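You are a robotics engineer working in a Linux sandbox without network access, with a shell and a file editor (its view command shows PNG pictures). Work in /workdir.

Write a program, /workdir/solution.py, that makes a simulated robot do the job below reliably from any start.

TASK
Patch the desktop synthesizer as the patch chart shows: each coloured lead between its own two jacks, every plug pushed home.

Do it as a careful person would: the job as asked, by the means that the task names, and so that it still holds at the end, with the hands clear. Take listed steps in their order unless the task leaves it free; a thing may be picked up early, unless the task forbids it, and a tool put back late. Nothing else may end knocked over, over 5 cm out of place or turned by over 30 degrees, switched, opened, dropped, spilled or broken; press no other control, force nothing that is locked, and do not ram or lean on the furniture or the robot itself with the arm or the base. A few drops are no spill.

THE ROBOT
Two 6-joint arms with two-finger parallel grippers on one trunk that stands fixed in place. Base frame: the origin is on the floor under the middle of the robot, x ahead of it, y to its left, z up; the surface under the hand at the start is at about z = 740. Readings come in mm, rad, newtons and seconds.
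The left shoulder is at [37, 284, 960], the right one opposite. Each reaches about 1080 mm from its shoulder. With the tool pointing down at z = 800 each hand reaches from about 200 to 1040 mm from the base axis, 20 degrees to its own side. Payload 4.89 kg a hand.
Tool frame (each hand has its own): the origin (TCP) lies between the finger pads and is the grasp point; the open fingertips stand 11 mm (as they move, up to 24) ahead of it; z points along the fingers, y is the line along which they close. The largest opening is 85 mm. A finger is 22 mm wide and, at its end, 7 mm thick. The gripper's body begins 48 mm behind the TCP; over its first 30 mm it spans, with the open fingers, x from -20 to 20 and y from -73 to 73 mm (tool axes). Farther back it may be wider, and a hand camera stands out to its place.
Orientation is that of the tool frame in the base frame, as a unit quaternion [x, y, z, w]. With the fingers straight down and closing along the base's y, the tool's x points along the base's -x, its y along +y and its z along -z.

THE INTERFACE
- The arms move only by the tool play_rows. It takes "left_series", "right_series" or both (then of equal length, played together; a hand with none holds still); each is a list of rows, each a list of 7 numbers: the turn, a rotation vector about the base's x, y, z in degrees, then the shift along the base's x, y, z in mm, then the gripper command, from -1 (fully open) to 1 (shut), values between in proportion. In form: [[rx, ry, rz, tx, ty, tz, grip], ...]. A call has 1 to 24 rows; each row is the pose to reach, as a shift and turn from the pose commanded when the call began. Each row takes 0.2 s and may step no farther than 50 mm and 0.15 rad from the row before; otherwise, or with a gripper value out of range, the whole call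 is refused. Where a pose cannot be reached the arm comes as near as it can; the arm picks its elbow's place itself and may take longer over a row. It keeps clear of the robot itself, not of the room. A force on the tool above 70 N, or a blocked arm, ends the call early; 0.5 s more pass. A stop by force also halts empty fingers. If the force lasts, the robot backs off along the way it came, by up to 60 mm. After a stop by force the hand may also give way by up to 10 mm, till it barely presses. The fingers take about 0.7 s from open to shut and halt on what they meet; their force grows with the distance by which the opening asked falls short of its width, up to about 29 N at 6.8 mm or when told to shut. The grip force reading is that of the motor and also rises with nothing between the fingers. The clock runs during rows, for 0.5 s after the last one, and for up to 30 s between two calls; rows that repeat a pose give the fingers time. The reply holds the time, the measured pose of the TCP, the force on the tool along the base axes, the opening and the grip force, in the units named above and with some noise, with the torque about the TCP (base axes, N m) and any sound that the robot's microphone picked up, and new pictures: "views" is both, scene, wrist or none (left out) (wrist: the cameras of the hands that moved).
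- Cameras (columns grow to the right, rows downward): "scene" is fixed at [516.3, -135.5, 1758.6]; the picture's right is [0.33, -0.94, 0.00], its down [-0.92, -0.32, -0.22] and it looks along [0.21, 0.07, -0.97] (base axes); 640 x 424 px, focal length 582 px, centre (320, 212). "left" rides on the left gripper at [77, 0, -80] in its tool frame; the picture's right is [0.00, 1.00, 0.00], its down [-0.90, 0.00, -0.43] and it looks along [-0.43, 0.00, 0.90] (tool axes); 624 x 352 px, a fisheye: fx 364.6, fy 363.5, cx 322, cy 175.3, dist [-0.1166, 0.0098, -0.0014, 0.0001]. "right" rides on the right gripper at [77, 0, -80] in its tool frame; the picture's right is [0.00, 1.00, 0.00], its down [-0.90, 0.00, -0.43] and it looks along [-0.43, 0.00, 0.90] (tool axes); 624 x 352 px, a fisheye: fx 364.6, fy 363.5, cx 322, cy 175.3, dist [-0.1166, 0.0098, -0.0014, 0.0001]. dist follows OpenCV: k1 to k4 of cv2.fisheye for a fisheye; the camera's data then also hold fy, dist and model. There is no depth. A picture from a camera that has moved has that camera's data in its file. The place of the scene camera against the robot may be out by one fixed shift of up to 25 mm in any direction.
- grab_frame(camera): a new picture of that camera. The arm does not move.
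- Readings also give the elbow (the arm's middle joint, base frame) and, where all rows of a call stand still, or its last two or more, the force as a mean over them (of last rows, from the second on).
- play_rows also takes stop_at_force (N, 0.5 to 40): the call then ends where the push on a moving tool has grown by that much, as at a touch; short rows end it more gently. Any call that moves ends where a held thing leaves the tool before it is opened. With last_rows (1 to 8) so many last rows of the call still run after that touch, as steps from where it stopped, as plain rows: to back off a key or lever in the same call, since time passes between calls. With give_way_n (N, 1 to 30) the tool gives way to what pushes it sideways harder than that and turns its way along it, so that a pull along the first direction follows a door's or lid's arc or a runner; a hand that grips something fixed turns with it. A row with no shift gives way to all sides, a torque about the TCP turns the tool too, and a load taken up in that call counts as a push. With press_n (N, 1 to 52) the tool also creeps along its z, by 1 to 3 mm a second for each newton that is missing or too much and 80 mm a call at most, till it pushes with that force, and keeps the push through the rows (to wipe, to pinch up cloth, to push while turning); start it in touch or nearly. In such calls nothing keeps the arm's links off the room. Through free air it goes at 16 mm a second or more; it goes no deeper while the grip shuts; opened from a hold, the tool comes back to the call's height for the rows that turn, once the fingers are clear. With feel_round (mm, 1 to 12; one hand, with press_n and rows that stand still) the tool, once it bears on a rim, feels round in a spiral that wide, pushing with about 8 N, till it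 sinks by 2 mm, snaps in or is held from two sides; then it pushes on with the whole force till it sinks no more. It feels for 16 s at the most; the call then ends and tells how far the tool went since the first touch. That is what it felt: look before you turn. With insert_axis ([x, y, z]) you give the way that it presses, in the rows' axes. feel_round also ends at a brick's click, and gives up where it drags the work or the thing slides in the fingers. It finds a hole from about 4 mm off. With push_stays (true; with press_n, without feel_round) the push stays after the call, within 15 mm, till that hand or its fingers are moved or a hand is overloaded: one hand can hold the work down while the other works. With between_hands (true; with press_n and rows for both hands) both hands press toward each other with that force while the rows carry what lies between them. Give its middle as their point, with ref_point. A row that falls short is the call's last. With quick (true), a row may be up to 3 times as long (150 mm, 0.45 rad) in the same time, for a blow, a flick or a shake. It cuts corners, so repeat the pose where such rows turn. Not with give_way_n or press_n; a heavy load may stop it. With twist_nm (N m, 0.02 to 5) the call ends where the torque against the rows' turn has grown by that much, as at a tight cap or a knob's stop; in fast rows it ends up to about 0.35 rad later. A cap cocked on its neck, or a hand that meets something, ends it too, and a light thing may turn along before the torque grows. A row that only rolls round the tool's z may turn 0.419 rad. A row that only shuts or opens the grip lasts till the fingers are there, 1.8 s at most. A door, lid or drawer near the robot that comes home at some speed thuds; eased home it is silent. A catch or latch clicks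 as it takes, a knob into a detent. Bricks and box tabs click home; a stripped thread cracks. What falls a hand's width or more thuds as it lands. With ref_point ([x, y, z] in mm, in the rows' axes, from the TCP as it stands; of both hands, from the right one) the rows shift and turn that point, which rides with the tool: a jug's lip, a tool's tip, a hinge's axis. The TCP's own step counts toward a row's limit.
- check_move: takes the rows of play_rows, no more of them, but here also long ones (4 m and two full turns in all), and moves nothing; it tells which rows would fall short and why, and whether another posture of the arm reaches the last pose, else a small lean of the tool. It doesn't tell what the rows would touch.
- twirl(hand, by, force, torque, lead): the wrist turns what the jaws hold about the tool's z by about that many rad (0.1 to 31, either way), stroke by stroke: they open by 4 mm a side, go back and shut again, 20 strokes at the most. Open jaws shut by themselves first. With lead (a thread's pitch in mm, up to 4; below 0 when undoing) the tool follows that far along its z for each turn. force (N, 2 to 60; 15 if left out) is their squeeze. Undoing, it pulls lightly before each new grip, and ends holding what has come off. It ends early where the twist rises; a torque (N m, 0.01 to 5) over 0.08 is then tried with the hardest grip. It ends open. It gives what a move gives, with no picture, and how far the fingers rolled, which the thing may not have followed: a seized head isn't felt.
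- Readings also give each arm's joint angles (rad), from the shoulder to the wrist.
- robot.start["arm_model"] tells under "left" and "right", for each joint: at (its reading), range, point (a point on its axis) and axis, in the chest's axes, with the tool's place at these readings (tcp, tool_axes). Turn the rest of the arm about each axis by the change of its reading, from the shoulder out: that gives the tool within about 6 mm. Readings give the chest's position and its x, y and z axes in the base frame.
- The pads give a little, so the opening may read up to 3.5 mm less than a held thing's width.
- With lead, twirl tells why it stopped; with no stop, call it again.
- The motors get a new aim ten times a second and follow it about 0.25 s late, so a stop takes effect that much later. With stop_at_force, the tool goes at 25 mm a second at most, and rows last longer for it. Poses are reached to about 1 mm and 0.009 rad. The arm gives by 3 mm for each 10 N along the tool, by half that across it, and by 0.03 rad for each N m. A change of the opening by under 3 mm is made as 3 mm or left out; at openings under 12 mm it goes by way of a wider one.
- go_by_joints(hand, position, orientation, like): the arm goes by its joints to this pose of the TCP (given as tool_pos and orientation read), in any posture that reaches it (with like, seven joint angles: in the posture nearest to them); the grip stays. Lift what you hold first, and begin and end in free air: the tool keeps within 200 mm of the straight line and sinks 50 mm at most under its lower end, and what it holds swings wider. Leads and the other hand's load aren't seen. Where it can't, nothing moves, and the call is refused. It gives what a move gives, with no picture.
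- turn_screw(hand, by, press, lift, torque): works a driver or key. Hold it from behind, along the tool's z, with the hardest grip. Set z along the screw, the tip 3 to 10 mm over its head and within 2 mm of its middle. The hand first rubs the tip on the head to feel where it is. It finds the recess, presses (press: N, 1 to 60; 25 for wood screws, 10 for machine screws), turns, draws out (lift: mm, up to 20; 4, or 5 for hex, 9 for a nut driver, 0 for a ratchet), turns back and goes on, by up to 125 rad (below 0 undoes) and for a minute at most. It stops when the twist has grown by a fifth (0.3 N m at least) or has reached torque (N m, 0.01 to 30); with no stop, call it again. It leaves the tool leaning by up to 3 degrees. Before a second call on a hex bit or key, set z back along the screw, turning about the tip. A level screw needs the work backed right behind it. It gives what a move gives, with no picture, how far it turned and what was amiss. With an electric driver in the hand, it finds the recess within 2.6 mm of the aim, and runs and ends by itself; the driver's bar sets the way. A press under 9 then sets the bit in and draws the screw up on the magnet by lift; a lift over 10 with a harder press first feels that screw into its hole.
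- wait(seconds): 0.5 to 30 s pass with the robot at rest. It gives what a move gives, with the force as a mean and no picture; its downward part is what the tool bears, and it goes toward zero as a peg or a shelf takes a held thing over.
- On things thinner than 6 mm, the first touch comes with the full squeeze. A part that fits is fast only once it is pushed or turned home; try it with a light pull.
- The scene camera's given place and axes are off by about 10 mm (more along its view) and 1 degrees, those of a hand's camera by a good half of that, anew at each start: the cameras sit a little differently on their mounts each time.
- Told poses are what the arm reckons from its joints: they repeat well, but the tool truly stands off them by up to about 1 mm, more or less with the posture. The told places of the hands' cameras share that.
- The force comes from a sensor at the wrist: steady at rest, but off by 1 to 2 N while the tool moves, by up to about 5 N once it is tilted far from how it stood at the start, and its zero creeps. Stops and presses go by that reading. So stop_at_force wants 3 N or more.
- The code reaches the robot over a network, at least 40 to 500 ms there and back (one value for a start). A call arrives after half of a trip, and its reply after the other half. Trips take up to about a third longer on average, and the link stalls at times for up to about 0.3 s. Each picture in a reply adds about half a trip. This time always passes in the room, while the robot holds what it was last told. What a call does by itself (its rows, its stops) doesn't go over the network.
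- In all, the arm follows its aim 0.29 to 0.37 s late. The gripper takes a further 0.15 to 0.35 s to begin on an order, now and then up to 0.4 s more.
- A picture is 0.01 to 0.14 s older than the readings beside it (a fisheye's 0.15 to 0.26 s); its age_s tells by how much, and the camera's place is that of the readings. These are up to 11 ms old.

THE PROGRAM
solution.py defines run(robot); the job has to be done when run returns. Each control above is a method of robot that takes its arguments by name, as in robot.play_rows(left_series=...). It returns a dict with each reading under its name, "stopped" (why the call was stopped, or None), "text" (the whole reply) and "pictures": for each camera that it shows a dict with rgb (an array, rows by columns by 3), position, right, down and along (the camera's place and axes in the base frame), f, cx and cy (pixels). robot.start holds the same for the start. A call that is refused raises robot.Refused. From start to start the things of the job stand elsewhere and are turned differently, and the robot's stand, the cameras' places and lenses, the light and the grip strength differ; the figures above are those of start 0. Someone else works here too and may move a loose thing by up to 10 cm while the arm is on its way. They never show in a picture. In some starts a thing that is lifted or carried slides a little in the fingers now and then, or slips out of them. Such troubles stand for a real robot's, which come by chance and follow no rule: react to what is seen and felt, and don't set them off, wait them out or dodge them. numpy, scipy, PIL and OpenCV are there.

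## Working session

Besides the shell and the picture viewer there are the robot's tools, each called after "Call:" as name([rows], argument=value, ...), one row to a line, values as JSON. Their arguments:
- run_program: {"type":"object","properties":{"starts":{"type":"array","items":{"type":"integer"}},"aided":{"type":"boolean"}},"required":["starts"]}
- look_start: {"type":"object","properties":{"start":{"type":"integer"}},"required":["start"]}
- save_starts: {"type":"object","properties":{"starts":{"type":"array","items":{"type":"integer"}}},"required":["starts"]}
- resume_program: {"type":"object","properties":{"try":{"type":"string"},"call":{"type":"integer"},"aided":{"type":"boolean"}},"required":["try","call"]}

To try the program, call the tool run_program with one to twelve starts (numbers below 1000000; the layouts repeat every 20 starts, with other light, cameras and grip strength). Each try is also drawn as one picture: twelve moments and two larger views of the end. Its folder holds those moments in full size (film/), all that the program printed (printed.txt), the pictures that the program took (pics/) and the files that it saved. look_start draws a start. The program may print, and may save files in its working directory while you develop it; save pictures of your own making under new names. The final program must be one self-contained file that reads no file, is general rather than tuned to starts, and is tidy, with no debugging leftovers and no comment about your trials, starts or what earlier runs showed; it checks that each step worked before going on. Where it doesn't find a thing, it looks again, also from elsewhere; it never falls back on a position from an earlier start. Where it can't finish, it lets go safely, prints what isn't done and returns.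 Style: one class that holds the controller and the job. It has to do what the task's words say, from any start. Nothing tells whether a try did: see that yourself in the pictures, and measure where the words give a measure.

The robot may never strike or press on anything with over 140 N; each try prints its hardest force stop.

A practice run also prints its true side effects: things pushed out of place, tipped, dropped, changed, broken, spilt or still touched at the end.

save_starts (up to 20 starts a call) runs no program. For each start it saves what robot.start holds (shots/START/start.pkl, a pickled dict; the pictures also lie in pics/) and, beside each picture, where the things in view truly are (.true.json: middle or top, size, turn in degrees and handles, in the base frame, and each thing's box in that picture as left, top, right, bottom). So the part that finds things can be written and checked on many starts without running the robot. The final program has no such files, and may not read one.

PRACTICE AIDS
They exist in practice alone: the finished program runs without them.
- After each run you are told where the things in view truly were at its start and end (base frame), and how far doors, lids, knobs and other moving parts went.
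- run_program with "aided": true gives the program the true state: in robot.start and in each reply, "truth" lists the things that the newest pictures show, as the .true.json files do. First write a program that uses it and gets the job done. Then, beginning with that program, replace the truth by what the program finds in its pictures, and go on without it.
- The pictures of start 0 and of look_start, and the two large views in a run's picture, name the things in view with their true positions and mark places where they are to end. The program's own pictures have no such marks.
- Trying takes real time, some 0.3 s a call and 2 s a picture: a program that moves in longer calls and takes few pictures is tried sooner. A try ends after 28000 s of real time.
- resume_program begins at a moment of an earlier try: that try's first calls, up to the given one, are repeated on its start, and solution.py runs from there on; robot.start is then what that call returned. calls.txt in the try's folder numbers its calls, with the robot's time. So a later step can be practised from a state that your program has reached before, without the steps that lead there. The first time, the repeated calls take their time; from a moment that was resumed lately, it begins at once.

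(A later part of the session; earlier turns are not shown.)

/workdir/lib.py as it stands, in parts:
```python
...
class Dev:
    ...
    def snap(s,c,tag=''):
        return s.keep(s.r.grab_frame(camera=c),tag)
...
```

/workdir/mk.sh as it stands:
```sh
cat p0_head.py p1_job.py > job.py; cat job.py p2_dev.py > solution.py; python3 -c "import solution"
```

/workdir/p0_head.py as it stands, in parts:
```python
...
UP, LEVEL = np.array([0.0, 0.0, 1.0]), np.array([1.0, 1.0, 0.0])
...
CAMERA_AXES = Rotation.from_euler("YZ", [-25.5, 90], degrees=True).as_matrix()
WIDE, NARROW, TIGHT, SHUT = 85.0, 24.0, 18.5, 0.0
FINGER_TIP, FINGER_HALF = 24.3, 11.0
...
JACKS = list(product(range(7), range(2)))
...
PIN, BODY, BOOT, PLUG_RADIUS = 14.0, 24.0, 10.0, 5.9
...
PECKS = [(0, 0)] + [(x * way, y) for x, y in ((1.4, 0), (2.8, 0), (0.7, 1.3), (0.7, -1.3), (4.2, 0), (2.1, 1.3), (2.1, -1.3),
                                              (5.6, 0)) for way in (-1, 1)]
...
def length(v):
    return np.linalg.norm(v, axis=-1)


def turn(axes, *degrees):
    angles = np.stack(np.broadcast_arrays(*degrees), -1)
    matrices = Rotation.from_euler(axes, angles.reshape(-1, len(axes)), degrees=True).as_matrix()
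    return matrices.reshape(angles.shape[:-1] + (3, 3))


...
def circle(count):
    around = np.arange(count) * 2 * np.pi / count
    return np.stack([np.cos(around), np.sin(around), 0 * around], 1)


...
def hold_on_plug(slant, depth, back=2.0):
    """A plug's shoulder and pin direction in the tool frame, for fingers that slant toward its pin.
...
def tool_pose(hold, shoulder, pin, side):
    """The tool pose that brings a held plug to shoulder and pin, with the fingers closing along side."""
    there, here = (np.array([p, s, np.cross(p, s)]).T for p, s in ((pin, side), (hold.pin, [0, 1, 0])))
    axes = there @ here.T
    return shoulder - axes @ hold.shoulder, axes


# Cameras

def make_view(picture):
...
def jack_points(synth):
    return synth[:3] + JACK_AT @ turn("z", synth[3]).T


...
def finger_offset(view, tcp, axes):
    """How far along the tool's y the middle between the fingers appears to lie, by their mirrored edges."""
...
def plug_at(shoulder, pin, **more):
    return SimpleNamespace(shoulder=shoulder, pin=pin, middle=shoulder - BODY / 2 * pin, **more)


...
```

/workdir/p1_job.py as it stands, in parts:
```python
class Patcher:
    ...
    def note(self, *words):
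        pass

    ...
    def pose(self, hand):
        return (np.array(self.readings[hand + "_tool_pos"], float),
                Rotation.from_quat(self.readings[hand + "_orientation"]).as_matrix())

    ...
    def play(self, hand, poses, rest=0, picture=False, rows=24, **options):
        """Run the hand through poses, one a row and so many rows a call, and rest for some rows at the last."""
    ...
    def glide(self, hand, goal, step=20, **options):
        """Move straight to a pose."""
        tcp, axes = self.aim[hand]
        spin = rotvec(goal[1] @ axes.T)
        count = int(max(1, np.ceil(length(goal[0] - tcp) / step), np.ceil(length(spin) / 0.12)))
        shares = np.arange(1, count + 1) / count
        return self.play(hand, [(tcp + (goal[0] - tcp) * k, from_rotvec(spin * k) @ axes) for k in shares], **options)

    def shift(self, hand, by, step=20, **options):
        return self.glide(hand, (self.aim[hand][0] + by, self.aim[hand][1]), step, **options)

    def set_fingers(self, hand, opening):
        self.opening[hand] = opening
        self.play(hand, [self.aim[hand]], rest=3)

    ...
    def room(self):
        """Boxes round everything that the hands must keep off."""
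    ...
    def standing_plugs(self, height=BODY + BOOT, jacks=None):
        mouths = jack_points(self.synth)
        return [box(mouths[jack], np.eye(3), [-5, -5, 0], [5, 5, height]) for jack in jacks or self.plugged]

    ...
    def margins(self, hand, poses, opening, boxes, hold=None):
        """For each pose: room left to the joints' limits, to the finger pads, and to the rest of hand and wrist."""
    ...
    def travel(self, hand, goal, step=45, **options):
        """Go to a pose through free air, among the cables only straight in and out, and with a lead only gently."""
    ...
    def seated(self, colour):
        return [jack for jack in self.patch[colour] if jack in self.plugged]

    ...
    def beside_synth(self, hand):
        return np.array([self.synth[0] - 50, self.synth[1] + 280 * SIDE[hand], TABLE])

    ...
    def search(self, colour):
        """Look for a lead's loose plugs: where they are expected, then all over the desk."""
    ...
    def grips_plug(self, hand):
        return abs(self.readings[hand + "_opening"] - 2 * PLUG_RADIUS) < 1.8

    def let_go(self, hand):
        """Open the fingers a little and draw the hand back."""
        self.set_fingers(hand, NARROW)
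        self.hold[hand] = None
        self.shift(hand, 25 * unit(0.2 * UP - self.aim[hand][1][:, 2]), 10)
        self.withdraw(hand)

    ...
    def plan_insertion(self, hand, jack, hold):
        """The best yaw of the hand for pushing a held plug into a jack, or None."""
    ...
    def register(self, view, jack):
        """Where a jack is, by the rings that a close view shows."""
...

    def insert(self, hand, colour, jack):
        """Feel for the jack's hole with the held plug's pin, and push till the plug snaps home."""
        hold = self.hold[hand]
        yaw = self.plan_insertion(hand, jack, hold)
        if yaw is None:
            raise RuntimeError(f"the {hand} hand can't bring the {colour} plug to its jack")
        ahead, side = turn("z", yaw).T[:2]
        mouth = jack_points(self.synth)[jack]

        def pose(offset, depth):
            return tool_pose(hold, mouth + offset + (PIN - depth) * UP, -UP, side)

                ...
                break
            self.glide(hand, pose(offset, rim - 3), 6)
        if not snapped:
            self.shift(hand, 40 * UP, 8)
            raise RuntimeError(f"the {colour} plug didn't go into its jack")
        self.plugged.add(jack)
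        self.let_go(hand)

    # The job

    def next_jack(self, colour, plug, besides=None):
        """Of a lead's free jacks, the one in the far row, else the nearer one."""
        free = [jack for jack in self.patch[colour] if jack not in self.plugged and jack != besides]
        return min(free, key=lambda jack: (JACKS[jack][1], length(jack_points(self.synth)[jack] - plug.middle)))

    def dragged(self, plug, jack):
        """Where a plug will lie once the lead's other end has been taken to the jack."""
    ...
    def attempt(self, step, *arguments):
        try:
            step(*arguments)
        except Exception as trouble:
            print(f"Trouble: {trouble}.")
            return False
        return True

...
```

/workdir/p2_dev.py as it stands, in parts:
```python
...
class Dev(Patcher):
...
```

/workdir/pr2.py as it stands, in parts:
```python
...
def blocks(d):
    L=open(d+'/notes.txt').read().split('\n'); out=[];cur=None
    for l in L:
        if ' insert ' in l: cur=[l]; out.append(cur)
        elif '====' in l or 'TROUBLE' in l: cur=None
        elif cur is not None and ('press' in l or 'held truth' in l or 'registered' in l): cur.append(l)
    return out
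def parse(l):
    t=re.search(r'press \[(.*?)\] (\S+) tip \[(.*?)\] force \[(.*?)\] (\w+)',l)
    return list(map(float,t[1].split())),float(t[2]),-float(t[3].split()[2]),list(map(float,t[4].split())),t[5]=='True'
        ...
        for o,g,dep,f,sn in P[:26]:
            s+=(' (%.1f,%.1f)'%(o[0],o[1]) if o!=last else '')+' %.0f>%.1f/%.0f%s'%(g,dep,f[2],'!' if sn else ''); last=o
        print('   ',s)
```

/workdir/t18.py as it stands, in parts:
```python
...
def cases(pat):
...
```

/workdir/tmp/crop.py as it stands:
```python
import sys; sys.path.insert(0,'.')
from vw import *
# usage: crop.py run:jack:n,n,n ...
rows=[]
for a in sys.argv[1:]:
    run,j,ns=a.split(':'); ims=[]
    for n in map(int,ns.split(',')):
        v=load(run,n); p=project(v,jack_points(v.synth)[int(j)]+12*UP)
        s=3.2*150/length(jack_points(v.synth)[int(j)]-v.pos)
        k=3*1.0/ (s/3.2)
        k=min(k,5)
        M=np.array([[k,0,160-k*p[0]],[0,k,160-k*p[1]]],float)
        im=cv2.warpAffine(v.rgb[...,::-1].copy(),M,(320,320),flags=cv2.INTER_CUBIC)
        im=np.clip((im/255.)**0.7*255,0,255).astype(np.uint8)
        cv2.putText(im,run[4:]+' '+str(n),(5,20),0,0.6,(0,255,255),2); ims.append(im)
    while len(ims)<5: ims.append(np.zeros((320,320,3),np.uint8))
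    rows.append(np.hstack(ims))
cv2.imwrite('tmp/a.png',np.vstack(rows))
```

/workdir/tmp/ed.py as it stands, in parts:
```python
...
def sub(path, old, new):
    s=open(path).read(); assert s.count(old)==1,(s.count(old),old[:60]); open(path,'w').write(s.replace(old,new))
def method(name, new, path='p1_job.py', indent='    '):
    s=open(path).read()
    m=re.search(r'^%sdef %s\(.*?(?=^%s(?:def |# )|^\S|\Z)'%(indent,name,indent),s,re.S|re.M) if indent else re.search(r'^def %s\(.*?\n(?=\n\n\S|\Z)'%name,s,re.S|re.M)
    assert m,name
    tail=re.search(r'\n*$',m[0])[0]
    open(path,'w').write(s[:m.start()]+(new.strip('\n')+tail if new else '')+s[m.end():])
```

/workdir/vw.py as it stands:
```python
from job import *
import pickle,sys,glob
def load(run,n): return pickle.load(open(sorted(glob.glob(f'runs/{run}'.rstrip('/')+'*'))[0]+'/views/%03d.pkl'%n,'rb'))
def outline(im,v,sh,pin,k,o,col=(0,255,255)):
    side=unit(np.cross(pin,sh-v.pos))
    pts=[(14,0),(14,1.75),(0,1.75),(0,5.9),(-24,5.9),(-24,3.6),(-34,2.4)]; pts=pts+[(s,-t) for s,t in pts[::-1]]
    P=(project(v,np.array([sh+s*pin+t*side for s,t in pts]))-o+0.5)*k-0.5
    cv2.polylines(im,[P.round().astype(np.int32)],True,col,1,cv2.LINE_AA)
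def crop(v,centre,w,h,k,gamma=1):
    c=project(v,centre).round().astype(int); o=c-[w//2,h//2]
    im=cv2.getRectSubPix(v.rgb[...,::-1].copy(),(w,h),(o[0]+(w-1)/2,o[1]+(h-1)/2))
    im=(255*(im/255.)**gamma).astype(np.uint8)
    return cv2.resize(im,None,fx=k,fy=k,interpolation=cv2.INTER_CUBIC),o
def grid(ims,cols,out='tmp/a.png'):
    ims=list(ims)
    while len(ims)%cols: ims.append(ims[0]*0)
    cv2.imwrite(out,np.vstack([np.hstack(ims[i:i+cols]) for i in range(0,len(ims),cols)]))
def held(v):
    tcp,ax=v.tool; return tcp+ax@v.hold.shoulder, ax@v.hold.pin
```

```bash
cd /workdir && python3 tmp/crop.py 018_start39:11:91,92,93,94,95 017_start22:6:62,71,80,106,107 017_start26:8:67,81,90,91,92 017_start28:6:93,94,95,96,97 017_start31:11:90,91,92,93,94
```

```text
(no output)
```

View /workdir/tmp/a.png

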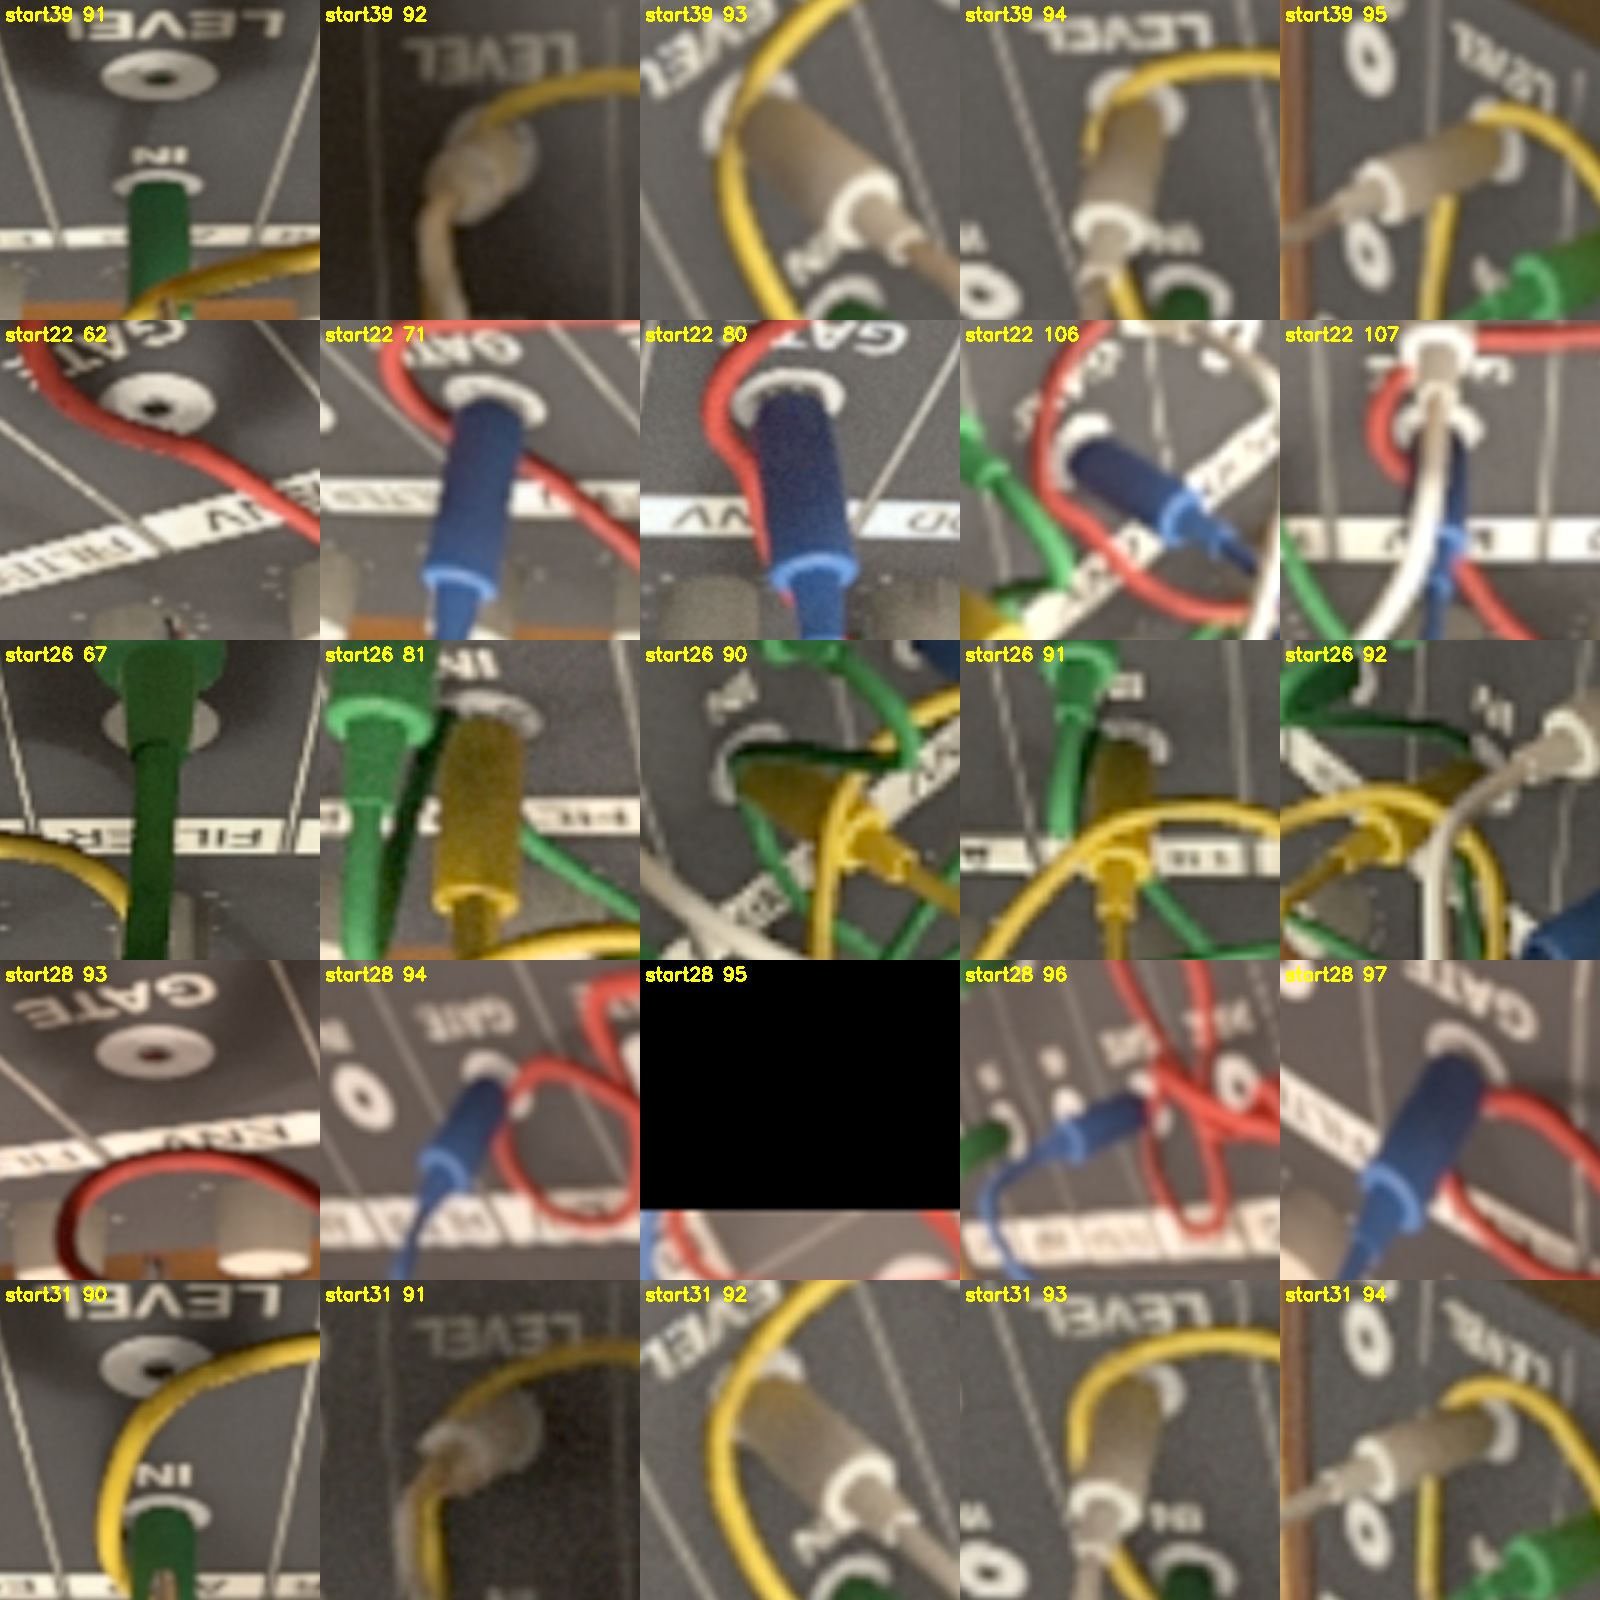

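```bash
cd /workdir && cat > t21.py <<'E'
import glob,re,sys,numpy as np
from pr2 import *
rows=[]
for d in sorted(sum([glob.glob(f'runs/{a}*') for a in sys.argv[1:]],[])):
    for b in blocks(d):
        P=[parse(l) for l in b if 'press' in l]
        k=[i for i,p in enumerate(P) if p[4]]
        h=[l for l in b if 'held truth' in l]
        ez=float(re.search(r'true-est \[(.*?)\]',h[-1])[1].split()[2]) if h else np.nan
        rims=[p[2] for p in P[1:] if p[2]<3 and p[3][2]>8 and p[1]<8]
        if k:
            p=P[k[0]]; rows.append((p[2],p[3][2],p[1],rims[-1] if rims else np.nan,ez,d[5:],b[0].split('insert')[1][:14],len(P)))
rows.sort(key=lambda r:-r[1])
for r in rows[:28]: print('depth %.1f F %.0f goal %.0f rim %.1f ez %.1f'%r[:5],*r[5:])
A=np.array([r[:5] for r in rows]); print(len(A),np.percentile(A[:,1],[5,50,95]),np.percentile(A[:,0],[5,50,95]))
print('with rim:',[ '%.1f/%.0f'%(r[0]-r[3],r[1]) for r in rows if np.isfinite(r[3])])
E
python3 t21.py 018 017 016
```

```text
depth 6.3 F 27 goal 24 rim nan ez -2.0 017_start28  blue (3, 0) y 22
depth 12.0 F 23 goal 25 rim -2.1 ez -2.0 017_start30  white (5, 1)  16
depth 13.2 F 21 goal 24 rim nan ez -0.7 017_start22  blue (3, 0) y 8
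depth 14.5 F 20 goal 24 rim nan ez -0.2 017_start30  blue (0, 1) y 9
depth 11.6 F 20 goal 21 rim -0.3 ez -0.8 017_start31  white (5, 1)  16
depth 15.1 F 20 goal 26 rim nan ez -1.1 018_start43  red (1, 0) ya 8
depth 12.1 F 19 goal 21 rim nan ez -1.9 018_start57  green (4, 1)  8
depth 12.4 F 19 goal 21 rim nan ez 0.0 016_start2  green (4, 1)  5
depth 11.6 F 19 goal 21 rim nan ez -0.4 018_start34  yellow (4, 0) 7
depth 6.2 F 19 goal 17 rim -1.4 ez -1.6 017_start32  yellow (4, 0) 16
depth 16.6 F 19 goal 28 rim 1.0 ez -0.1 017_start33  blue (3, 0) y 13
depth 11.8 F 19 goal 23 rim -0.2 ez -1.1 018_start39  white (5, 1)  23
depth 13.2 F 18 goal 22 rim nan ez -0.9 018_start34  green (4, 1)  6
depth 14.3 F 18 goal 22 rim 0.1 ez -0.8 018_start36  white (5, 1)  13
depth 11.9 F 18 goal 21 rim nan ez -1.8 017_start31  yellow (1, 1) 5
depth 16.5 F 18 goal 27 rim nan ez -1.6 018_start43  white (5, 1)  10
depth 14.1 F 18 goal 22 rim nan ez -1.0 018_start34  blue (0, 1) y 6
depth 12.3 F 18 goal 21 rim nan ez -1.3 018_start43  yellow (4, 0) 6
depth 11.7 F 17 goal 21 rim nan ez -2.1 017_start24  green (4, 1)  5
depth 13.6 F 17 goal 22 rim nan ez -1.2 018_start34  white (3, 1)  8
depth 13.7 F 17 goal 23 rim nan ez -0.1 018_start43  yellow (1, 1) 9
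depth 13.0 F 17 goal 21 rim nan ez -0.4 017_start31  green (4, 1)  6
depth 13.5 F 17 goal 23 rim nan ez -1.2 018_start41  yellow (4, 0) 7
depth 12.0 F 17 goal 21 rim nan ez -1.4 017_start32  green (4, 1)  6
depth 13.5 F 17 goal 23 rim nan ez -1.5 018_start48  blue (0, 1) y 6
depth 14.7 F 17 goal 23 rim 2.0 ez 0.3 018_start41  blue (0, 1) y 8
depth 13.3 F 17 goal 22 rim nan ez -1.4 018_start49  white (3, 1)  7
depth 12.2 F 17 goal 21 rim nan ez -2.2 017_start31  yellow (4, 0) 6
266 [11.4225 14.55   18.4225] [12.0025 13.565  15.065 ]
with rim: ['14.1/23', '11.9/20', '7.6/19', '15.6/19', '12.1/19', '14.2/18', '12.7/17', '13.6/17', '14.2/16', '13.8/16', '12.9/16', '13.9/16', '13.8/16', '14.2/16', '14.4/15', '12.7/15', '14.4/15', '13.7/15', '14.1/15', '13.3/15', '13.8/14', '13.6/14', '14.2/14', '14.0/14', '13.6/14', '16.1/14', '14.2/14', '14.2/14', '14.0/14', '14.2/14', '14.1/13', '14.4/13', '14.0/13', '13.7/13', '14.3/13', '12.7/13', '14.1/13', '13.8/12', '13.4/12', '14.0/12', '13.4/12', '14.0/12', '14.1/12', '14.3/12', '13.9/12', '14.0/12', '13.9/11', '13.9/11', '13.8/10', '14.0/10']
```

```bash
cd /workdir && cat > t22.py <<'E'
import glob,re,sys,numpy as np
from pr2 import *
for d in sorted(sum([glob.glob(f'runs/{a}*') for a in sys.argv[1:]],[])):
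    for b in blocks(d):
        P=[parse(l) for l in b if 'press' in l]
        k=[i for i,p in enumerate(P) if p[4]]
        if not k or any(p[3][2]>18 for p in P[:k[0]]):
            print(d[5:],b[0][:48],[re.sub(r' +',' ',l.split('true-est')[1])[:42] for l in b if 'held truth' in l][-1:],'OK' if k else 'FAIL')
            s='';last=None
            for o,g,dep,f,sn in P[:30]:
                s+=(' (%.1f,%.1f)'%(o[0],o[1]) if o!=last else '')+' %.0f>%.1f/%.0f%s'%(g,dep,f[2],'!' if sn else ''); last=o
            print('   ',s)
E
python3 t22.py 018 017 016
```

```text
016_start15 [194|583|v64] insert blue (0, 1) yaw -3.00 [' [ 1.26 -0.06 -0.68] tilt 1 yaw 109.00 est'] OK
     (0.3,-0.2) 4>1.5/6 8>5.3/6 (-0.3,-0.3) 8>5.4/6 (-0.1,-0.8) 8>5.5/6 11>8.2/6 21>10.6/20 (-0.9,0.0) 21>11.0/21 (-1.4,0.3) 21>11.7/18 24>15.7/17!
016_start17 [60|201|v25] insert red (1, 0) yaw -6.89 [' [-1.12 -0.23 -0.14] tilt 10 yaw 79.00 est'] FAIL
     (0.2,0.1) 4>-0.4/7 8>-0.3/13 (2.2,0.1) 4>-0.2/5 8>-0.0/12 (-1.8,0.1) 4>0.2/5 8>0.5/12 (4.2,0.1) 4>0.2/4 8>0.8/11 (-3.8,0.1) 4>0.9/4 8>1.3/10 (1.2,1.8) 4>1.2/3 8>1.6/10 (1.2,-1.6) 4>1.4/2 8>1.9/10 (-0.8,1.8) 4>2.0/2 8>2.4/9 (-0.8,-1.6) 4>2.3/2 8>2.7/9 (6.2,0.1) 4>2.6/1 8>3.2/8 11>4.0/13 (-5.8,0.1) 4>3.2/0 8>4.1/6 11>4.6/12 (3.2,1.8) 4>3.5/0 8>4.6/6 11>4.9/11 (3.0,1.2) 11>5.0/12 (3.0,0.6) 11>4.9/12 (3.5,0.8) 21>16.0/10
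016_start17 [271|754|v63] insert blue (3, 0) yaw -36.89 [' [ 0.11 0.33 -0.83] tilt 1 yaw 55.00 est t'] FAIL
     (0.4,-0.4) 4>0.2/5 8>0.3/12 (2.4,-0.4) 4>0.3/5 8>0.4/11 (-1.6,-0.4) 4>0.2/5 8>0.3/12 (4.4,-0.4) 4>0.6/5 8>0.7/11 (-3.6,-0.4) 4>0.8/5 8>1.1/12 (1.4,1.3) 4>0.8/4 8>0.9/10 (1.4,-2.1) 4>1.2/3 8>1.1/10 (-0.6,1.3) 4>1.1/3 8>1.1/10 (-0.6,-2.1) 4>1.3/4 8>1.8/10 (6.4,-0.4) 4>2.7/2 8>4.0/8 11>4.7/13 (-5.6,-0.4) 4>1.7/4 8>2.1/10 (3.4,1.3) 4>2.1/2 8>2.3/9 (3.4,-2.1) 4>2.3/2 8>2.7/9 (-2.6,1.3) 4>2.7/2 8>3.2/9 11>4.2/13
016_start17 [391|1027|v78] insert blue (0, 1) yaw -6.89 [' [ 0.7 -0.49 -1.34] tilt 2 yaw -101.00 est'] OK
     (-0.3,-0.9) 4>0.8/5 8>5.3/6 (-0.6,0.0) 8>5.3/6 (-0.8,0.5) 8>5.3/6 (-0.3,0.4) 11>7.9/7 (-0.8,0.7) 11>7.9/7 (-1.3,1.0) 11>8.0/7 21>10.7/20 24>15.7/16!
016_start2 [455|1406|v137] insert white (3, 1) yaw 10.50 [' [2.98 0.58 0.48] tilt 2 yaw 104.00 est ti'] FAIL
     (0.6,0.1) 4>0.6/7 8>0.7/16 (2.6,0.1) 4>0.9/7 8>0.9/15 (-1.4,0.1) 4>1.4/6 8>7.2/5 (-2.0,0.6) 8>7.2/2 11>7.6/8 21>8.2/31 (4.6,0.1) 4>0.7/6 8>0.9/13 (-3.4,0.1) 4>2.9/3 8>5.3/5 (-2.4,0.3) 8>7.1/3 (-1.9,0.5) 8>7.1/2 (-1.4,0.8) 11>8.1/6 (-2.4,0.5) 11>8.3/8 21>8.7/28 (1.6,1.8) 4>0.7/7 8>0.7/15 (1.6,-1.6) 4>0.7/6 8>0.8/15 (-0.4,1.8) 4>0.8/7 8>0.9/14 (-0.4,-1.6) 4>0.9/5 8>1.1/14 (6.6,0.1) 4>0.9/5 8>1.0/13 (-5.4,0.1) 4>0.7/8 8>0.8/14
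016_start3 [37|138|v21] insert red (1, 0) yaw 4.36 [' [-0.26 -0.78 -1.76] tilt 1 yaw 97.00 est '] FAIL
     (-0.0,0.9) 4>-0.8/7 8>-0.8/15 (2.0,0.9) 4>-0.8/6 8>-0.7/14 (-2.0,0.9) 4>-0.9/6 8>-0.9/14 (4.0,0.9) 4>-0.6/6 8>-0.5/14 (-4.0,0.9) 4>-0.5/6 8>-0.3/14 (1.0,2.6) 4>-0.5/6 8>-0.4/14 (1.0,-0.8) 4>-0.5/5 8>-0.3/14 (-1.0,2.6) 4>-0.3/6 8>-0.3/13 (-1.0,-0.8) 4>-0.2/6 8>-0.0/13 (6.0,0.9) 4>-0.3/6 8>-0.1/13 (-6.0,0.9) 4>0.1/6 8>0.3/13 (3.0,2.6) 4>0.2/5 8>0.5/13 (3.0,-0.8) 4>0.2/5 8>0.7/12 (-3.0,2.6) 4>0.5/4 8>0.8/11 (-3.0,-0.8) 4>1.1/5 8>1.5/11
016_start3 [222|642|v52] insert green (5, 0) yaw 4.36 [' [ 0.6 -0.52 -0.91] tilt 3 yaw 81.00 est t'] FAIL
     (0.3,0.7) 4>1.8/4 8>1.9/10 (2.3,0.7) 4>1.0/4 8>1.1/10 (-1.7,0.7) 4>2.3/3 8>5.3/5 (-1.5,1.4) 8>5.3/5 (-1.4,2.2) 8>5.3/4 11>8.3/5 21>10.4/19 24>12.1/21 (4.3,0.7) 4>2.4/2 8>2.7/9 (-3.7,0.7) 4>2.6/2 8>6.0/4 (-4.0,1.1) 8>6.0/4 (-4.4,1.4) 8>6.1/5 11>6.5/9 (-4.5,2.0) 11>6.5/8 (-4.3,1.5) 11>6.5/8 21>9.6/20 24>12.1/22 (-4.1,1.9) 24>12.6/21 (1.3,2.4) 4>3.9/1 8>5.5/4 11>5.5/9 (0.7,3.3) 11>5.5/8 21>17.1/8 (-0.8,3.7) 21>17.0/8 24>17.0/13
016_start3 [372|1031|v81] insert green (4, 1) yaw 4.36 [' [-0.71 -0.56 -1.35] tilt 2 yaw 129.00 est'] OK
     (0.1,0.3) 4>-0.8/10 (2.1,0.3) 4>-0.9/8 8>-0.6/16 (-1.9,0.3) 4>-0.5/8 8>-0.2/16 (4.1,0.3) 4>0.6/6 8>4.0/8 (4.3,-0.7) 8>4.1/9 11>6.4/11 (3.2,-1.2) 11>6.3/11 (2.8,-1.4) 11>6.4/11 (3.1,-0.9) 21>11.0/22 (2.2,-1.5) 21>15.9/14!
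016_start3 [486|1387|v107] insert blue (3, 0) yaw -25.64 [' [ 3.29 -2.86 -8.83] tilt 5 yaw 62.00 est '] FAIL
     (-0.7,-0.4) 4>-8.0/15 (1.3,-0.4) 4>-7.8/13 (-2.7,-0.4) 4>-7.9/14 (3.3,-0.4) 4>-7.0/12 (-4.7,-0.4) 4>-7.1/14 (0.3,1.3) 4>-6.7/12 (0.3,-2.1) 4>-6.3/12 (-1.7,1.3) 4>-1.6/3 8>0.1/6 (-2.1,0.4) 8>0.5/6 11>0.7/11 (-1.7,-2.1) 4>1.2/-0 8>1.2/5 (-2.4,-1.2) 8>1.3/5 11>1.7/11 (5.3,-0.4) 4>-0.0/-0 8>0.1/7 (4.0,-1.1) 8>0.2/6 (2.7,-0.8) 8>0.1/5 (2.0,-1.1) 11>0.1/12 (-6.7,-0.4) 4>1.3/-3 8>2.1/3 (-7.0,-0.8) 8>2.0/3 (-7.3,-1.3) 8>2.1/3 (-6.5,-0.7) 11>2.9/9 (2.3,1.3) 4>-1.9/3 8>-1.0/8 (3.1,0.2) 8>-0.8/8 11>-0.1/13 (2.3,-2.1) 4>-1.2/2
016_start7 [168|525|v55] insert green (4, 1) yaw -6.01 [' [ 2.12 0.98 -0.88] tilt 1 yaw 62.00 est t'] OK
     (0.2,0.3) 4>0.4/5 8>4.2/5 11>7.1/5 21>9.3/19 (-0.6,0.6) 21>9.5/19 (-1.0,1.2) 21>9.8/19 24>14.4/15!
017_start21 [126|419|v44] insert green (4, 1) yaw 0.00 [' [ 3.14 -0.84 -0.42] tilt 20 yaw 66.00 est'] FAIL
     (0.3,0.1) -4>-4.1/-0 7>4.0/6 8>4.1/7 (-0.1,0.4) 8>4.2/7 (-0.4,0.8) 8>4.2/6 (0.1,0.3) 11>5.0/12
017_start22 [63|188|v28] insert red (0, 0) yaw 9.41 [' [-1.5 0.03 -2.35] tilt 6 yaw -89.00 est t'] FAIL
     (-0.3,-0.4) -4>-4.3/-0 7>-1.7/16 (-1.7,-0.4) 5>-1.4/12 (1.1,-0.4) 6>-1.1/12 (-3.1,-0.4) 6>-0.7/12 (2.5,-0.4) 6>-0.7/12 (-1.0,0.9) 6>-0.1/12 (0.4,0.9) 7>0.4/12 (-1.0,-1.7) 7>0.7/11 (0.4,-1.7) 8>1.4/12 (-4.5,-0.4) 8>2.0/12 (3.9,-0.4) 9>3.0/11 (-2.4,0.9) 10>3.5/12 (1.8,0.9) 11>4.2/12 (-2.4,-1.7) 11>4.4/13 (1.8,-1.7) 11>4.5/13 (-5.9,-0.4) 12>4.7/13 (5.3,-0.4) 12>4.8/12
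017_start26 [155|484|v51] insert blue (3, 0) yaw -32.67 [' [ 1.12 0.21 -0.16] tilt 1 yaw 58.00 est t'] OK
     (0.1,-0.1) -4>-4.3/0 7>4.6/5 8>5.0/6 (-0.8,-0.0) 8>5.0/4 (-0.2,-0.2) 8>5.0/5 11>8.2/6 21>10.2/19 (-1.4,-0.1) 21>10.4/19 24>15.3/15!
017_start28 [218|667|v78] insert green (5, 0) yaw 8.39 [' [ 1.56 -0.13 1.59] tilt 2 yaw -19.00 est '] OK
     (-0.7,0.4) -4>-3.6/0 7>4.6/6 8>4.6/6 (-1.5,0.4) 8>4.6/6 (-2.3,0.3) 8>4.6/5 (-1.8,0.7) 11>7.5/7 21>10.0/19 (-3.4,0.3) 21>14.2/13!
017_start28 [276|809|v92] insert blue (3, 0) yaw -11.61 [' [-0.62 0.31 -1.97] tilt 13 yaw 79.00 est '] OK
     (1.3,0.4) -4>-5.0/-0 7>3.3/5 8>3.3/4 (0.8,0.9) 8>3.3/4 11>6.8/5 21>10.7/14 (0.3,1.2) 21>10.7/14 (-0.1,1.4) 21>10.8/14 (0.6,1.6) 24>11.3/18 27>11.4/22 (0.1,1.3) 27>11.4/23 (-0.4,1.6) 27>11.7/22 30>12.0/27 (-0.9,1.4) 30>12.1/27 (-0.3,1.7) 30>12.1/27 9>5.2/4 18>5.5/17 (-0.8,1.9) 18>5.5/18 (-1.0,1.4) 18>5.6/18 21>5.7/22 24>6.0/27 (-1.3,1.0) 24>6.3/27!
017_start28 [350|1018|v109] insert blue (3, 0) yaw 18.39 [' [-1.5 -0.19 3.63] tilt 1 yaw 68.00 est ti'] OK
     (0.2,0.7) -4>-3.7/1 7>6.7/2 8>6.7/2 (1.1,0.7) 8>7.6/2 (1.6,0.9) 8>7.6/2 11>9.0/5 21>14.0/12 (0.9,2.0) 21>14.1/12 24>14.8/16 27>16.9/17 30>17.1/22 (0.2,2.4) 30>17.1/22 (-0.5,2.8) 30>17.1/22 9>6.0/4 (0.0,1.5) 9>6.0/5 (-0.2,0.9) 9>6.0/5 18>8.2/17!
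017_start28 [423|1188|v126] insert yellow (4, 0) yaw 8.39 [' [ 0.78 -0.6 -1.04] tilt 13 yaw 99.00 est '] FAIL
     (-0.3,0.1) -4>-3.7/-1 7>4.6/4 8>4.6/5 (-0.8,0.0) 8>4.6/5 (-0.8,0.7) 8>4.6/5 11>4.9/11 (-1.6,0.7) 11>4.9/9 (-1.7,0.1) 12>6.0/8
017_start28 [570|1624|v160] insert white (5, 1) yaw 8.39 [' [-0.36 0.06 -0.33] tilt 6 yaw 116.00 est '] FAIL
    
017_start29 [39|139|v21] insert red (1, 0) yaw -3.58 [' [-0.05 0.53 0.12] tilt 1 yaw 97.00 est ti'] OK
     (0.3,-0.2) -4>-3.8/0 7>4.2/5 8>4.4/5 11>7.3/6 21>9.7/18 (-0.5,-0.5) 21>13.7/13!
017_start29 [250|714|v79] insert yellow (4, 0) yaw -3.58 [' [ 0.04 0.41 -1.16] tilt 0 yaw 89.00 est t'] FAIL
     (0.1,0.4) -4>-4.3/0 7>3.2/6 8>3.3/6 11>6.3/8 (-0.1,-0.1) 11>6.3/8 (-0.5,-0.6) 11>6.4/7 (0.2,-0.2) 21>10.4/18 (-0.3,-0.8) 21>10.5/17 (-0.8,-0.9) 21>10.5/17 24>11.6/21 27>12.7/24 (-1.4,-0.9) 27>12.7/24 30>13.1/28 9>5.9/4 18>6.7/18 (-2.0,-0.8) 18>6.8/18 21>10.5/18 24>12.4/19 27>12.9/23 30>13.4/27
017_start29 [346|954|v101] insert yellow (1, 1) yaw -3.58 [' [-0.21 -0.11 -0.95] tilt 5 yaw -120.00 es'] FAIL
     (0.3,0.7) -4>-4.1/-0 7>-0.8/12 (-1.1,0.7) 6>-0.5/10 (1.7,0.7) 6>-0.5/10 (-2.5,0.7) 7>-0.2/10 (3.1,0.7) 7>-0.0/10 (-0.4,2.0) 7>0.3/10 (1.0,2.0) 7>0.7/10 (-0.4,-0.6) 8>1.0/10 (1.0,-0.6) 8>1.9/10 (-3.9,0.7) 9>2.4/10 (4.5,0.7) 9>2.8/9 (-1.8,2.0) 10>3.8/9 (2.4,2.0) 11>4.4/9 (-1.8,-0.6) 11>4.5/11 (2.4,-0.6) 11>4.4/10 (-5.3,0.7) 11>4.8/11 (5.9,0.7) 12>4.6/9
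017_start30 [192|588|v60] insert blue (0, 1) yaw 0.25 [' [ 2.32 0.45 -0.2 ] tilt 4 yaw 100.00 est '] OK
     (0.1,-0.2) -4>-3.9/-0 7>4.2/4 8>4.5/5 (-0.1,0.2) 8>4.5/5 11>7.3/7 21>9.6/23 (-1.0,0.6) 21>9.7/24 (-1.9,1.1) 21>9.8/23 (-1.4,1.4) 24>14.5/20!
017_start30 [311|947|v90] insert white (5, 1) yaw 0.25 [' [ 1.88 0.02 -1.98] tilt 8 yaw -63.00 est '] OK
     (0.4,-0.4) -4>-4.2/0 7>2.2/9 (-1.0,-0.4) 9>4.8/10 (1.8,-0.4) 12>3.6/14 (-2.4,-0.4) 11>-2.1/21 (3.2,-0.4) 5>-2.1/14 (-0.3,0.9) 5>1.9/6 5>1.9/6 (0.1,0.2) 5>1.9/6 9>4.9/9 (-0.8,0.8) 9>4.8/8 19>6.3/23 (-1.3,1.1) 19>6.4/23 (-1.7,1.4) 19>6.6/23 (-1.6,0.9) 22>7.6/26 25>12.0/23!
017_start32 [204|639|v64] insert yellow (4, 0) yaw -3.91 [' [ 0.41 0.36 -1.6 ] tilt 2 yaw 87.00 est t'] OK
     (2.4,1.6) -4>-4.5/1 7>-1.4/14 (1.0,1.6) 6>2.1/5 6>2.2/5 (1.4,0.2) 6>2.4/5 10>5.9/5 20>10.2/17 (1.6,-0.3) 20>10.2/17 (1.1,-0.4) 20>10.3/17 23>10.7/21 26>12.9/21 (1.3,0.1) 26>12.9/21 (0.4,0.0) 26>13.0/21 29>13.0/27 8>3.9/5 17>6.2/19!
017_start33 [211|708|v64] insert blue (3, 0) yaw -23.01 [' [-0.27 -0.71 -0.11] tilt 7 yaw -69.00 est'] OK
     (0.7,-0.2) -4>-3.8/-0 7>1.0/10 (-0.7,-0.2) 8>1.1/11 (2.1,-0.2) 8>4.8/5 9>4.8/5 (3.1,-0.5) 9>5.1/5 12>6.0/10 (2.0,-0.4) 12>8.4/6 (1.7,0.1) 12>8.3/6 (2.6,-0.1) 22>8.2/21 (1.2,0.2) 22>8.2/20 25>9.4/24 28>16.6/19!
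018_start34 [252|729|v70] insert yellow (4, 0) yaw 9.27 [' [ 0.2 -0.37 -0.43] tilt 1 yaw 99.00 est t'] OK
     (-0.2,-0.0) -4>-4.0/0 7>6.0/4 8>6.0/3 11>7.5/8 21>11.4/19 (-0.7,0.1) 21>11.6/19! 26>12.8/26
018_start36 [148|437|v53] insert green (4, 1) yaw -5.51 [] FAIL
    
018_start36 [496|1437|v137] insert white (5, 1) yaw -5.13 [' [ 1.59 0.57 -0.79] tilt 3 yaw 94.00 est t'] OK
     (-0.3,-1.0) -4>-3.9/0 7>0.1/11 (-1.8,-1.0) 7>4.0/5 8>4.3/6 (-1.0,-1.2) 8>4.3/6 (-1.0,-0.3) 8>4.3/6 11>6.9/7 (-1.5,0.1) 11>7.0/7 (-1.7,-0.4) 11>7.0/7 22>9.1/23 (-2.8,0.9) 22>14.3/18! 27>14.3/22 31>15.5/26
018_start38 [137|402|v44] insert green (4, 1) yaw -3.59 [' [-0.91 0.77 -5.59] tilt 4 yaw -133.00 est'] FAIL
     (0.3,0.2) -4>-5.7/4
018_start43 [37|131|v21] insert red (1, 0) yaw 4.27 [' [-0.21 0.36 -1.13] tilt 1 yaw 94.00 est t'] OK
     (0.6,0.6) -4>-3.8/0 7>5.5/4 8>5.5/4 11>6.5/9 21>11.1/20 (0.1,-0.0) 21>11.2/19 26>15.1/20! 30>15.1/28
018_start43 [356|1022|v98] insert white (5, 1) yaw 4.60 [' [ 1.44 0.48 -1.63] tilt 3 yaw -85.00 est '] OK
     (0.7,-0.9) -4>-3.9/0 7>3.9/7 8>3.8/7 (0.4,-0.5) 8>3.8/8 (0.0,-0.1) 8>4.0/7 11>6.6/7 22>10.3/20 (-1.1,0.7) 22>11.4/18 27>16.5/18! 32>16.5/27
```

```bash
cd /workdir && cp p0_head.py tmp/p0_v5.py && cp p1_job.py tmp/p1_v5.py && cat tmp/ed.py && cat > tmp/e6.py <<'E'
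import sys; sys.path.insert(0,'tmp')
from ed import *
s=open('p1_job.py').read()
a=s.index('    def insert(self, hand, colour, jack):'); b=s.index('    # The job')
new='''    def approach(self, hand, colour, jack):
        """Bring the held plug above a jack; gives the site: the jack's mouth, the hand's heading and its idle force."""
        hold = self.hold[hand]
        yaw = self.plan_insertion(hand, jack, hold)
        if yaw is None:
            raise RuntimeError(f"the {hand} hand can't bring the {colour} plug to its jack")
        self.note("insert", colour, JACKS[jack], "yaw", yaw)
        site = SimpleNamespace(hand=hand, hold=hold, axes=turn("z", yaw), mouth=jack_points(self.synth)[jack])
        steep = hold_on_plug(max(np.degrees(np.arcsin(hold.pin[2])), 39), 5)
        self.travel(hand, tool_pose(steep, site.mouth + (PIN + 32) * UP, -UP, site.axes[:, 1]), 30, rest=2, picture=True)
        view = self.view(hand, 150)
        hold.shoulder[1] = finger_offset(view, *self.pose(hand))
        site.mouth = self.register(view, jack)
        self.glide(hand, pin_pose(site, -14), 10, rest=2)
        site.unloaded = self.force(hand)
        site.mouth += (self.aim[hand][0] - self.pose(hand)[0]) * LEVEL
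        return site

    def press(self, site, goal, offset=(0, 0)):
        """Aim the pin's tip at a depth; tells the depth reached, the force, and whether the plug snapped in."""
        heard = self.glide(site.hand, pin_pose(site, goal, offset), 4, rest=2)
        tcp, axes = self.pose(site.hand)
        tip = tcp + axes @ (site.hold.shoulder + PIN * site.hold.pin)
        self.note("  press", np.array([*offset, 0.0]), goal, "tip", [0, 0, tip[2] - site.mouth[2]], "force", (self.force(site.hand) - site.unloaded) @ site.axes, "snap" in heard)
        return site.mouth[2] - tip[2], self.force(site.hand) - site.unloaded, "snap" in heard

    def feel_panel(self, site):
        """Learn how far the pin stands out of the fingers by touching the panel on both sides of the hole."""
        if not self.grips_plug(site.hand) or self.press(site, -4)[1][2] > 3:
            return False
        depths = []
        for offset in ((0, -4.5), (0, 4.5)):
            self.glide(site.hand, pin_pose(site, -4, offset), 5)
            depths.append(self.press(site, 4, offset)[0])
            self.glide(site.hand, pin_pose(site, -4, offset), 5)
        site.hold.shoulder -= max(depths) * site.hold.pin
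        self.note("  felt", depths)
        return True

    def rake(self, site, reach):
        """Stroke the pin outward from the jack on all sides, just above the panel, to push cables away."""
        boxes = self.room() + self.standing_plugs()
        self.glide(site.hand, pin_pose(site, -1), 4)
        for way in circle(6) @ turn("z", 2 * reach):
            line = [pin_pose(site, -1, by * way[:2]) for by in range(0, reach + 1, 5)]
            spare = np.array(self.margins(site.hand, line, 2 * PLUG_RADIUS, boxes))
            line = line[:np.cumprod(np.all(spare >= np.minimum(spare[:, :1], 3) - 1, 0)).sum()]
            self.note("  rake", way, 5 * len(line) - 5)
            self.play(site.hand, line + line[::-1], stop_at_force=6)

    def find_hole(self, site):
        """Peck round the jack till the pin sinks in; gives the depth at which the panel was last felt, or None."""
        rim = 0
        for offset in PECKS:
            self.glide(site.hand, pin_pose(site, rim - 3, offset), 4)
            depth = self.press(site, rim + 7, offset)[0]
            if depth > rim + 3:
                site.mouth += site.axes[:, :2] @ offset
                return rim
            rim = depth
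            self.glide(site.hand, pin_pose(site, rim - 3, offset), 6)
            if rim > 3.5:
                break
        return None

    def push(self, site, rim):
        """Press on by stages, giving way to the side, till the plug snaps in or sticks; tells the depth and the snap."""
        for goal in rim + np.array([7.5, 11, 14.5, 20.5, 24, 27.5, 31]):
            for _ in range(3):
                depth, force, snapped = self.press(site, goal)
                if snapped:
                    self.note("seat")
                    return self.press(site, goal)[0], True
                if length(force[:2]) < 1.2:
                    break
                site.mouth += np.clip(force * LEVEL / 2.5, -1.5, 1.5)
            if goal - depth > 9 and depth < rim + 5.5:
                break
        return depth, False

    def regrip(self, site, depth):
        """Let the plug straighten in its hole, and take it again with the fingertips well behind its shoulder."""
        self.glide(site.hand, pin_pose(site, depth), 6)
        self.set_fingers(site.hand, LOOSE)
        site.hold.shoulder += (3.5 - (site.hold.shoulder - [FINGER_HALF, 0, FINGER_TIP]) @ site.hold.pin) * site.hold.pin
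        self.glide(site.hand, pin_pose(site, depth), 4)
        self.set_fingers(site.hand, SHUT)

    def insert(self, hand, colour, jack):
        """Push the held plug home. Where it stops short, as on a cable, pull it out, rake round the jack and retry."""
        site = self.approach(hand, colour, jack)
        for reach in (0, 30, 45, 45):
            if not self.feel_panel(site):
                break
            if reach:
                self.rake(site, reach)
            rim = self.find_hole(site)
            if rim is None:
                break
            depth, snapped = self.push(site, rim)
            self.note("  pushed", depth, snapped)
            if snapped and depth > PIN - 0.8:
                self.press(site, depth + 13)
                self.note("seat")
                self.glide(hand, pin_pose(site, depth + 1), 6, rest=1)
                self.plugged.add(jack)
                return self.let_go(hand)
            if depth < rim + 5.5:
                break
            self.regrip(site, depth)
            self.glide(hand, pin_pose(site, -12), 4, rest=2)
        self.shift(hand, 40 * UP, 8)
        raise RuntimeError(f"the {colour} plug didn't go home in its jack")

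'''
open('p1_job.py','w').write(s[:a]+new+s[b:])
sub('p0_head.py','WIDE, NARROW, TIGHT, SHUT = 85.0, 24.0, 18.5, 0.0','WIDE, NARROW, TIGHT, LOOSE, SHUT = 85.0, 24.0, 18.5, 15.5, 0.0')
sub('p0_head.py','''# Cameras
''','''def pin_pose(site, depth, offset=(0, 0)):
    """The tool pose that has the held plug's tip at a depth under a jack's mouth, and off its middle by offset."""
    return tool_pose(site.hold, site.mouth + site.axes @ [*offset, PIN - depth], -UP, site.axes[:, 1])


# Cameras
''')
E
python3 tmp/e6.py
cat > p3_res.py <<'E'


# ---- resume harness ----
import re, glob
CASES=eval(open('/workdir/tmp/cases.txt').read())
def run(robot):
    clock=robot.start['clock']
    for tr,call in CASES:
        d='/workdir/runs/'+tr
        t=float([l for l in open(d+'/calls.txt') if l.split()[0]==str(call)][0].split()[1])
        if abs(t-clock)<0.3: break
    else: raise SystemExit('no case')
    sts=sorted(int(re.findall(r'state_(\d+)',f)[0]) for f in glob.glob(d+'/state_*.pkl')); st=max(n for n in sts if n<=call)
    D=Dev(robot); vars(D).update(pickle.load(open(f'{d}/state_{st}.pkl','rb')))
    L=[l for l in open(d+'/notes.txt') if l.startswith('[') and '|' in l and int(l[1:].split('|')[0])<=call]
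    colour=[l for l in L if '==== advance' in l][-1].split()[-1]
    t0=time.time()
    if st==call:
        for _ in range(4):
            n=len(D.plugged)
            if not D.attempt(D.advance,colour): D.attempt(D.recover,colour)
            if len(D.plugged)>n: break
    else:
        hand=[l for l in L if '] grasp ' in l][-1].split('grasp ')[1].split()[0]
        m=re.search(r'hold \[(.*?)\] (\S+)',[l for l in L if '] closed ' in l][-1]); a=np.radians(float(m[2]))
        D.hold[hand]=SimpleNamespace(shoulder=np.array(list(map(float,m[1].split()))),pin=np.array([np.cos(a),0,np.sin(a)]),taken_at=D.pose(hand))
        D.opening[hand]=SHUT; D.taken_from=plug_at(D.beside_synth(hand),-UP)
        D.anchor=next((jack_points(D.synth)[j]+34*UP for j in D.seated(colour)),None)
        jack=JACKS.index(eval(re.search(r'\(.*?\)',[l for l in L if '] insert ' in l][-1])[0]))
        D.attempt(D.insert,hand,colour,jack)
    D.attempt(D.inspect)
    print(*[l.split(']',1)[1].strip()[:30] for l in open('notes.txt') if 'pushed' in l or 'seat z' in l or 'felt' in l],sep='; ')
E
cat > tmp/cases.txt <<'E'
[('018_start34',252),('018_start39',322),('017_start22',245),('017_start26',219),('017_start28',276),('017_start31',309),('017_start29',250),('017_start32',204)]
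E
sh mk.sh; cat job.py p2_dev.py p3_res.py > solution.py
```

```text
import re
def sub(path, old, new):
    s=open(path).read(); assert s.count(old)==1,(s.count(old),old[:60]); open(path,'w').write(s.replace(old,new))
def method(name, new, path='p1_job.py', indent='    '):
    s=open(path).read()
    m=re.search(r'^%sdef %s\(.*?(?=^%s(?:def |# )|^\S|\Z)'%(indent,name,indent),s,re.S|re.M) if indent else re.search(r'^def %s\(.*?\n(?=\n\n\S|\Z)'%name,s,re.S|re.M)
    assert m,name
    tail=re.search(r'\n*$',m[0])[0]
    open(path,'w').write(s[:m.start()]+(new.strip('\n')+tail if new else '')+s[m.end():])
```

Call:
resume_program(try="018_start34", call=252, aided=true)

```text
start 34: the program ran to its end; ended at 809 s after 38 calls; force stops 0; side effects: none; picture: runs/020_start34/film.png
truly, at the start (base frame, mm): red synth lead middle [831.0, -348.0, 743.0]; red mini plug middle [737.0, -273.0, 746.0], turned 61.0 degrees; red mini plug middle [718.0, -308.0, 746.0], turned 61.0 degrees; blue synth lead middle [847.0, 207.0, 742.0]; blue mini plug middle [727.0, 214.0, 746.0], turned 96.0 degrees; blue mini plug middle [731.0, 175.0, 746.0], turned 96.0 degrees; yellow synth lead middle [681.0, -320.0, 742.0]; yellow mini plug middle [564.0, -297.0, 746.0], turned 88.0 degrees; yellow mini plug middle [563.0, -337.0, 746.0], turned 88.0 degrees; green synth lead middle [719.0, 149.0, 746.0]; green mini plug middle [624.0, 209.0, 746.0], turned 55.0 degrees; green mini plug middle [601.0, 177.0, 746.0], turned 55.0 degrees; white synth lead middle [731.0, 331.0, 742.0]; white mini plug middle [613.0, 350.0, 746.0], turned 90.0 degrees; white mini plug middle [613.0, 310.0, 746.0], turned 90.0 degrees; valve middle [631.0, 470.0, 791.0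], turned -90.0 degrees
truly, at the end (base frame, mm): red synth lead middle [709.0, 5.0, 829.0]; red mini plug middle [646.0, 66.0, 800.0], turned -25.0 degrees; red mini plug middle [653.0, 24.0, 800.0], turned 95.0 degrees; blue synth lead middle [700.0, 14.0, 843.0]; blue mini plug middle [599.0, 58.0, 800.0], turned 24.0 degrees; blue mini plug middle [666.0, -59.0, 800.0], turned 74.0 degrees; yellow synth lead middle [708.0, -183.0, 811.0]; yellow mini plug middle [587.0, -264.0, 749.0], turned 48.0 degrees; yellow mini plug middle [673.0, -99.0, 802.0], turned 94.0 degrees; green synth lead middle [699.0, -89.0, 811.0]; green mini plug middle [679.0, -142.0, 800.0], turned 109.0 degrees; green mini plug middle [625.0, -108.0, 800.0], turned 112.0 degrees; white synth lead middle [731.0, 331.0, 742.0]; white mini plug middle [613.0, 350.0, 746.0], turned 90.0 degrees; white mini plug middle [613.0, 310.0, 746.0], turned 90.0 degrees; desktop synthesizer middle [678.0, -57.0, 772.0], turned -81.0 degrees
felt [-0.99 -1.19]; seat z 802.00 tilt 2; pushed 16.67 True; seat z 802.00 tilt 2
```

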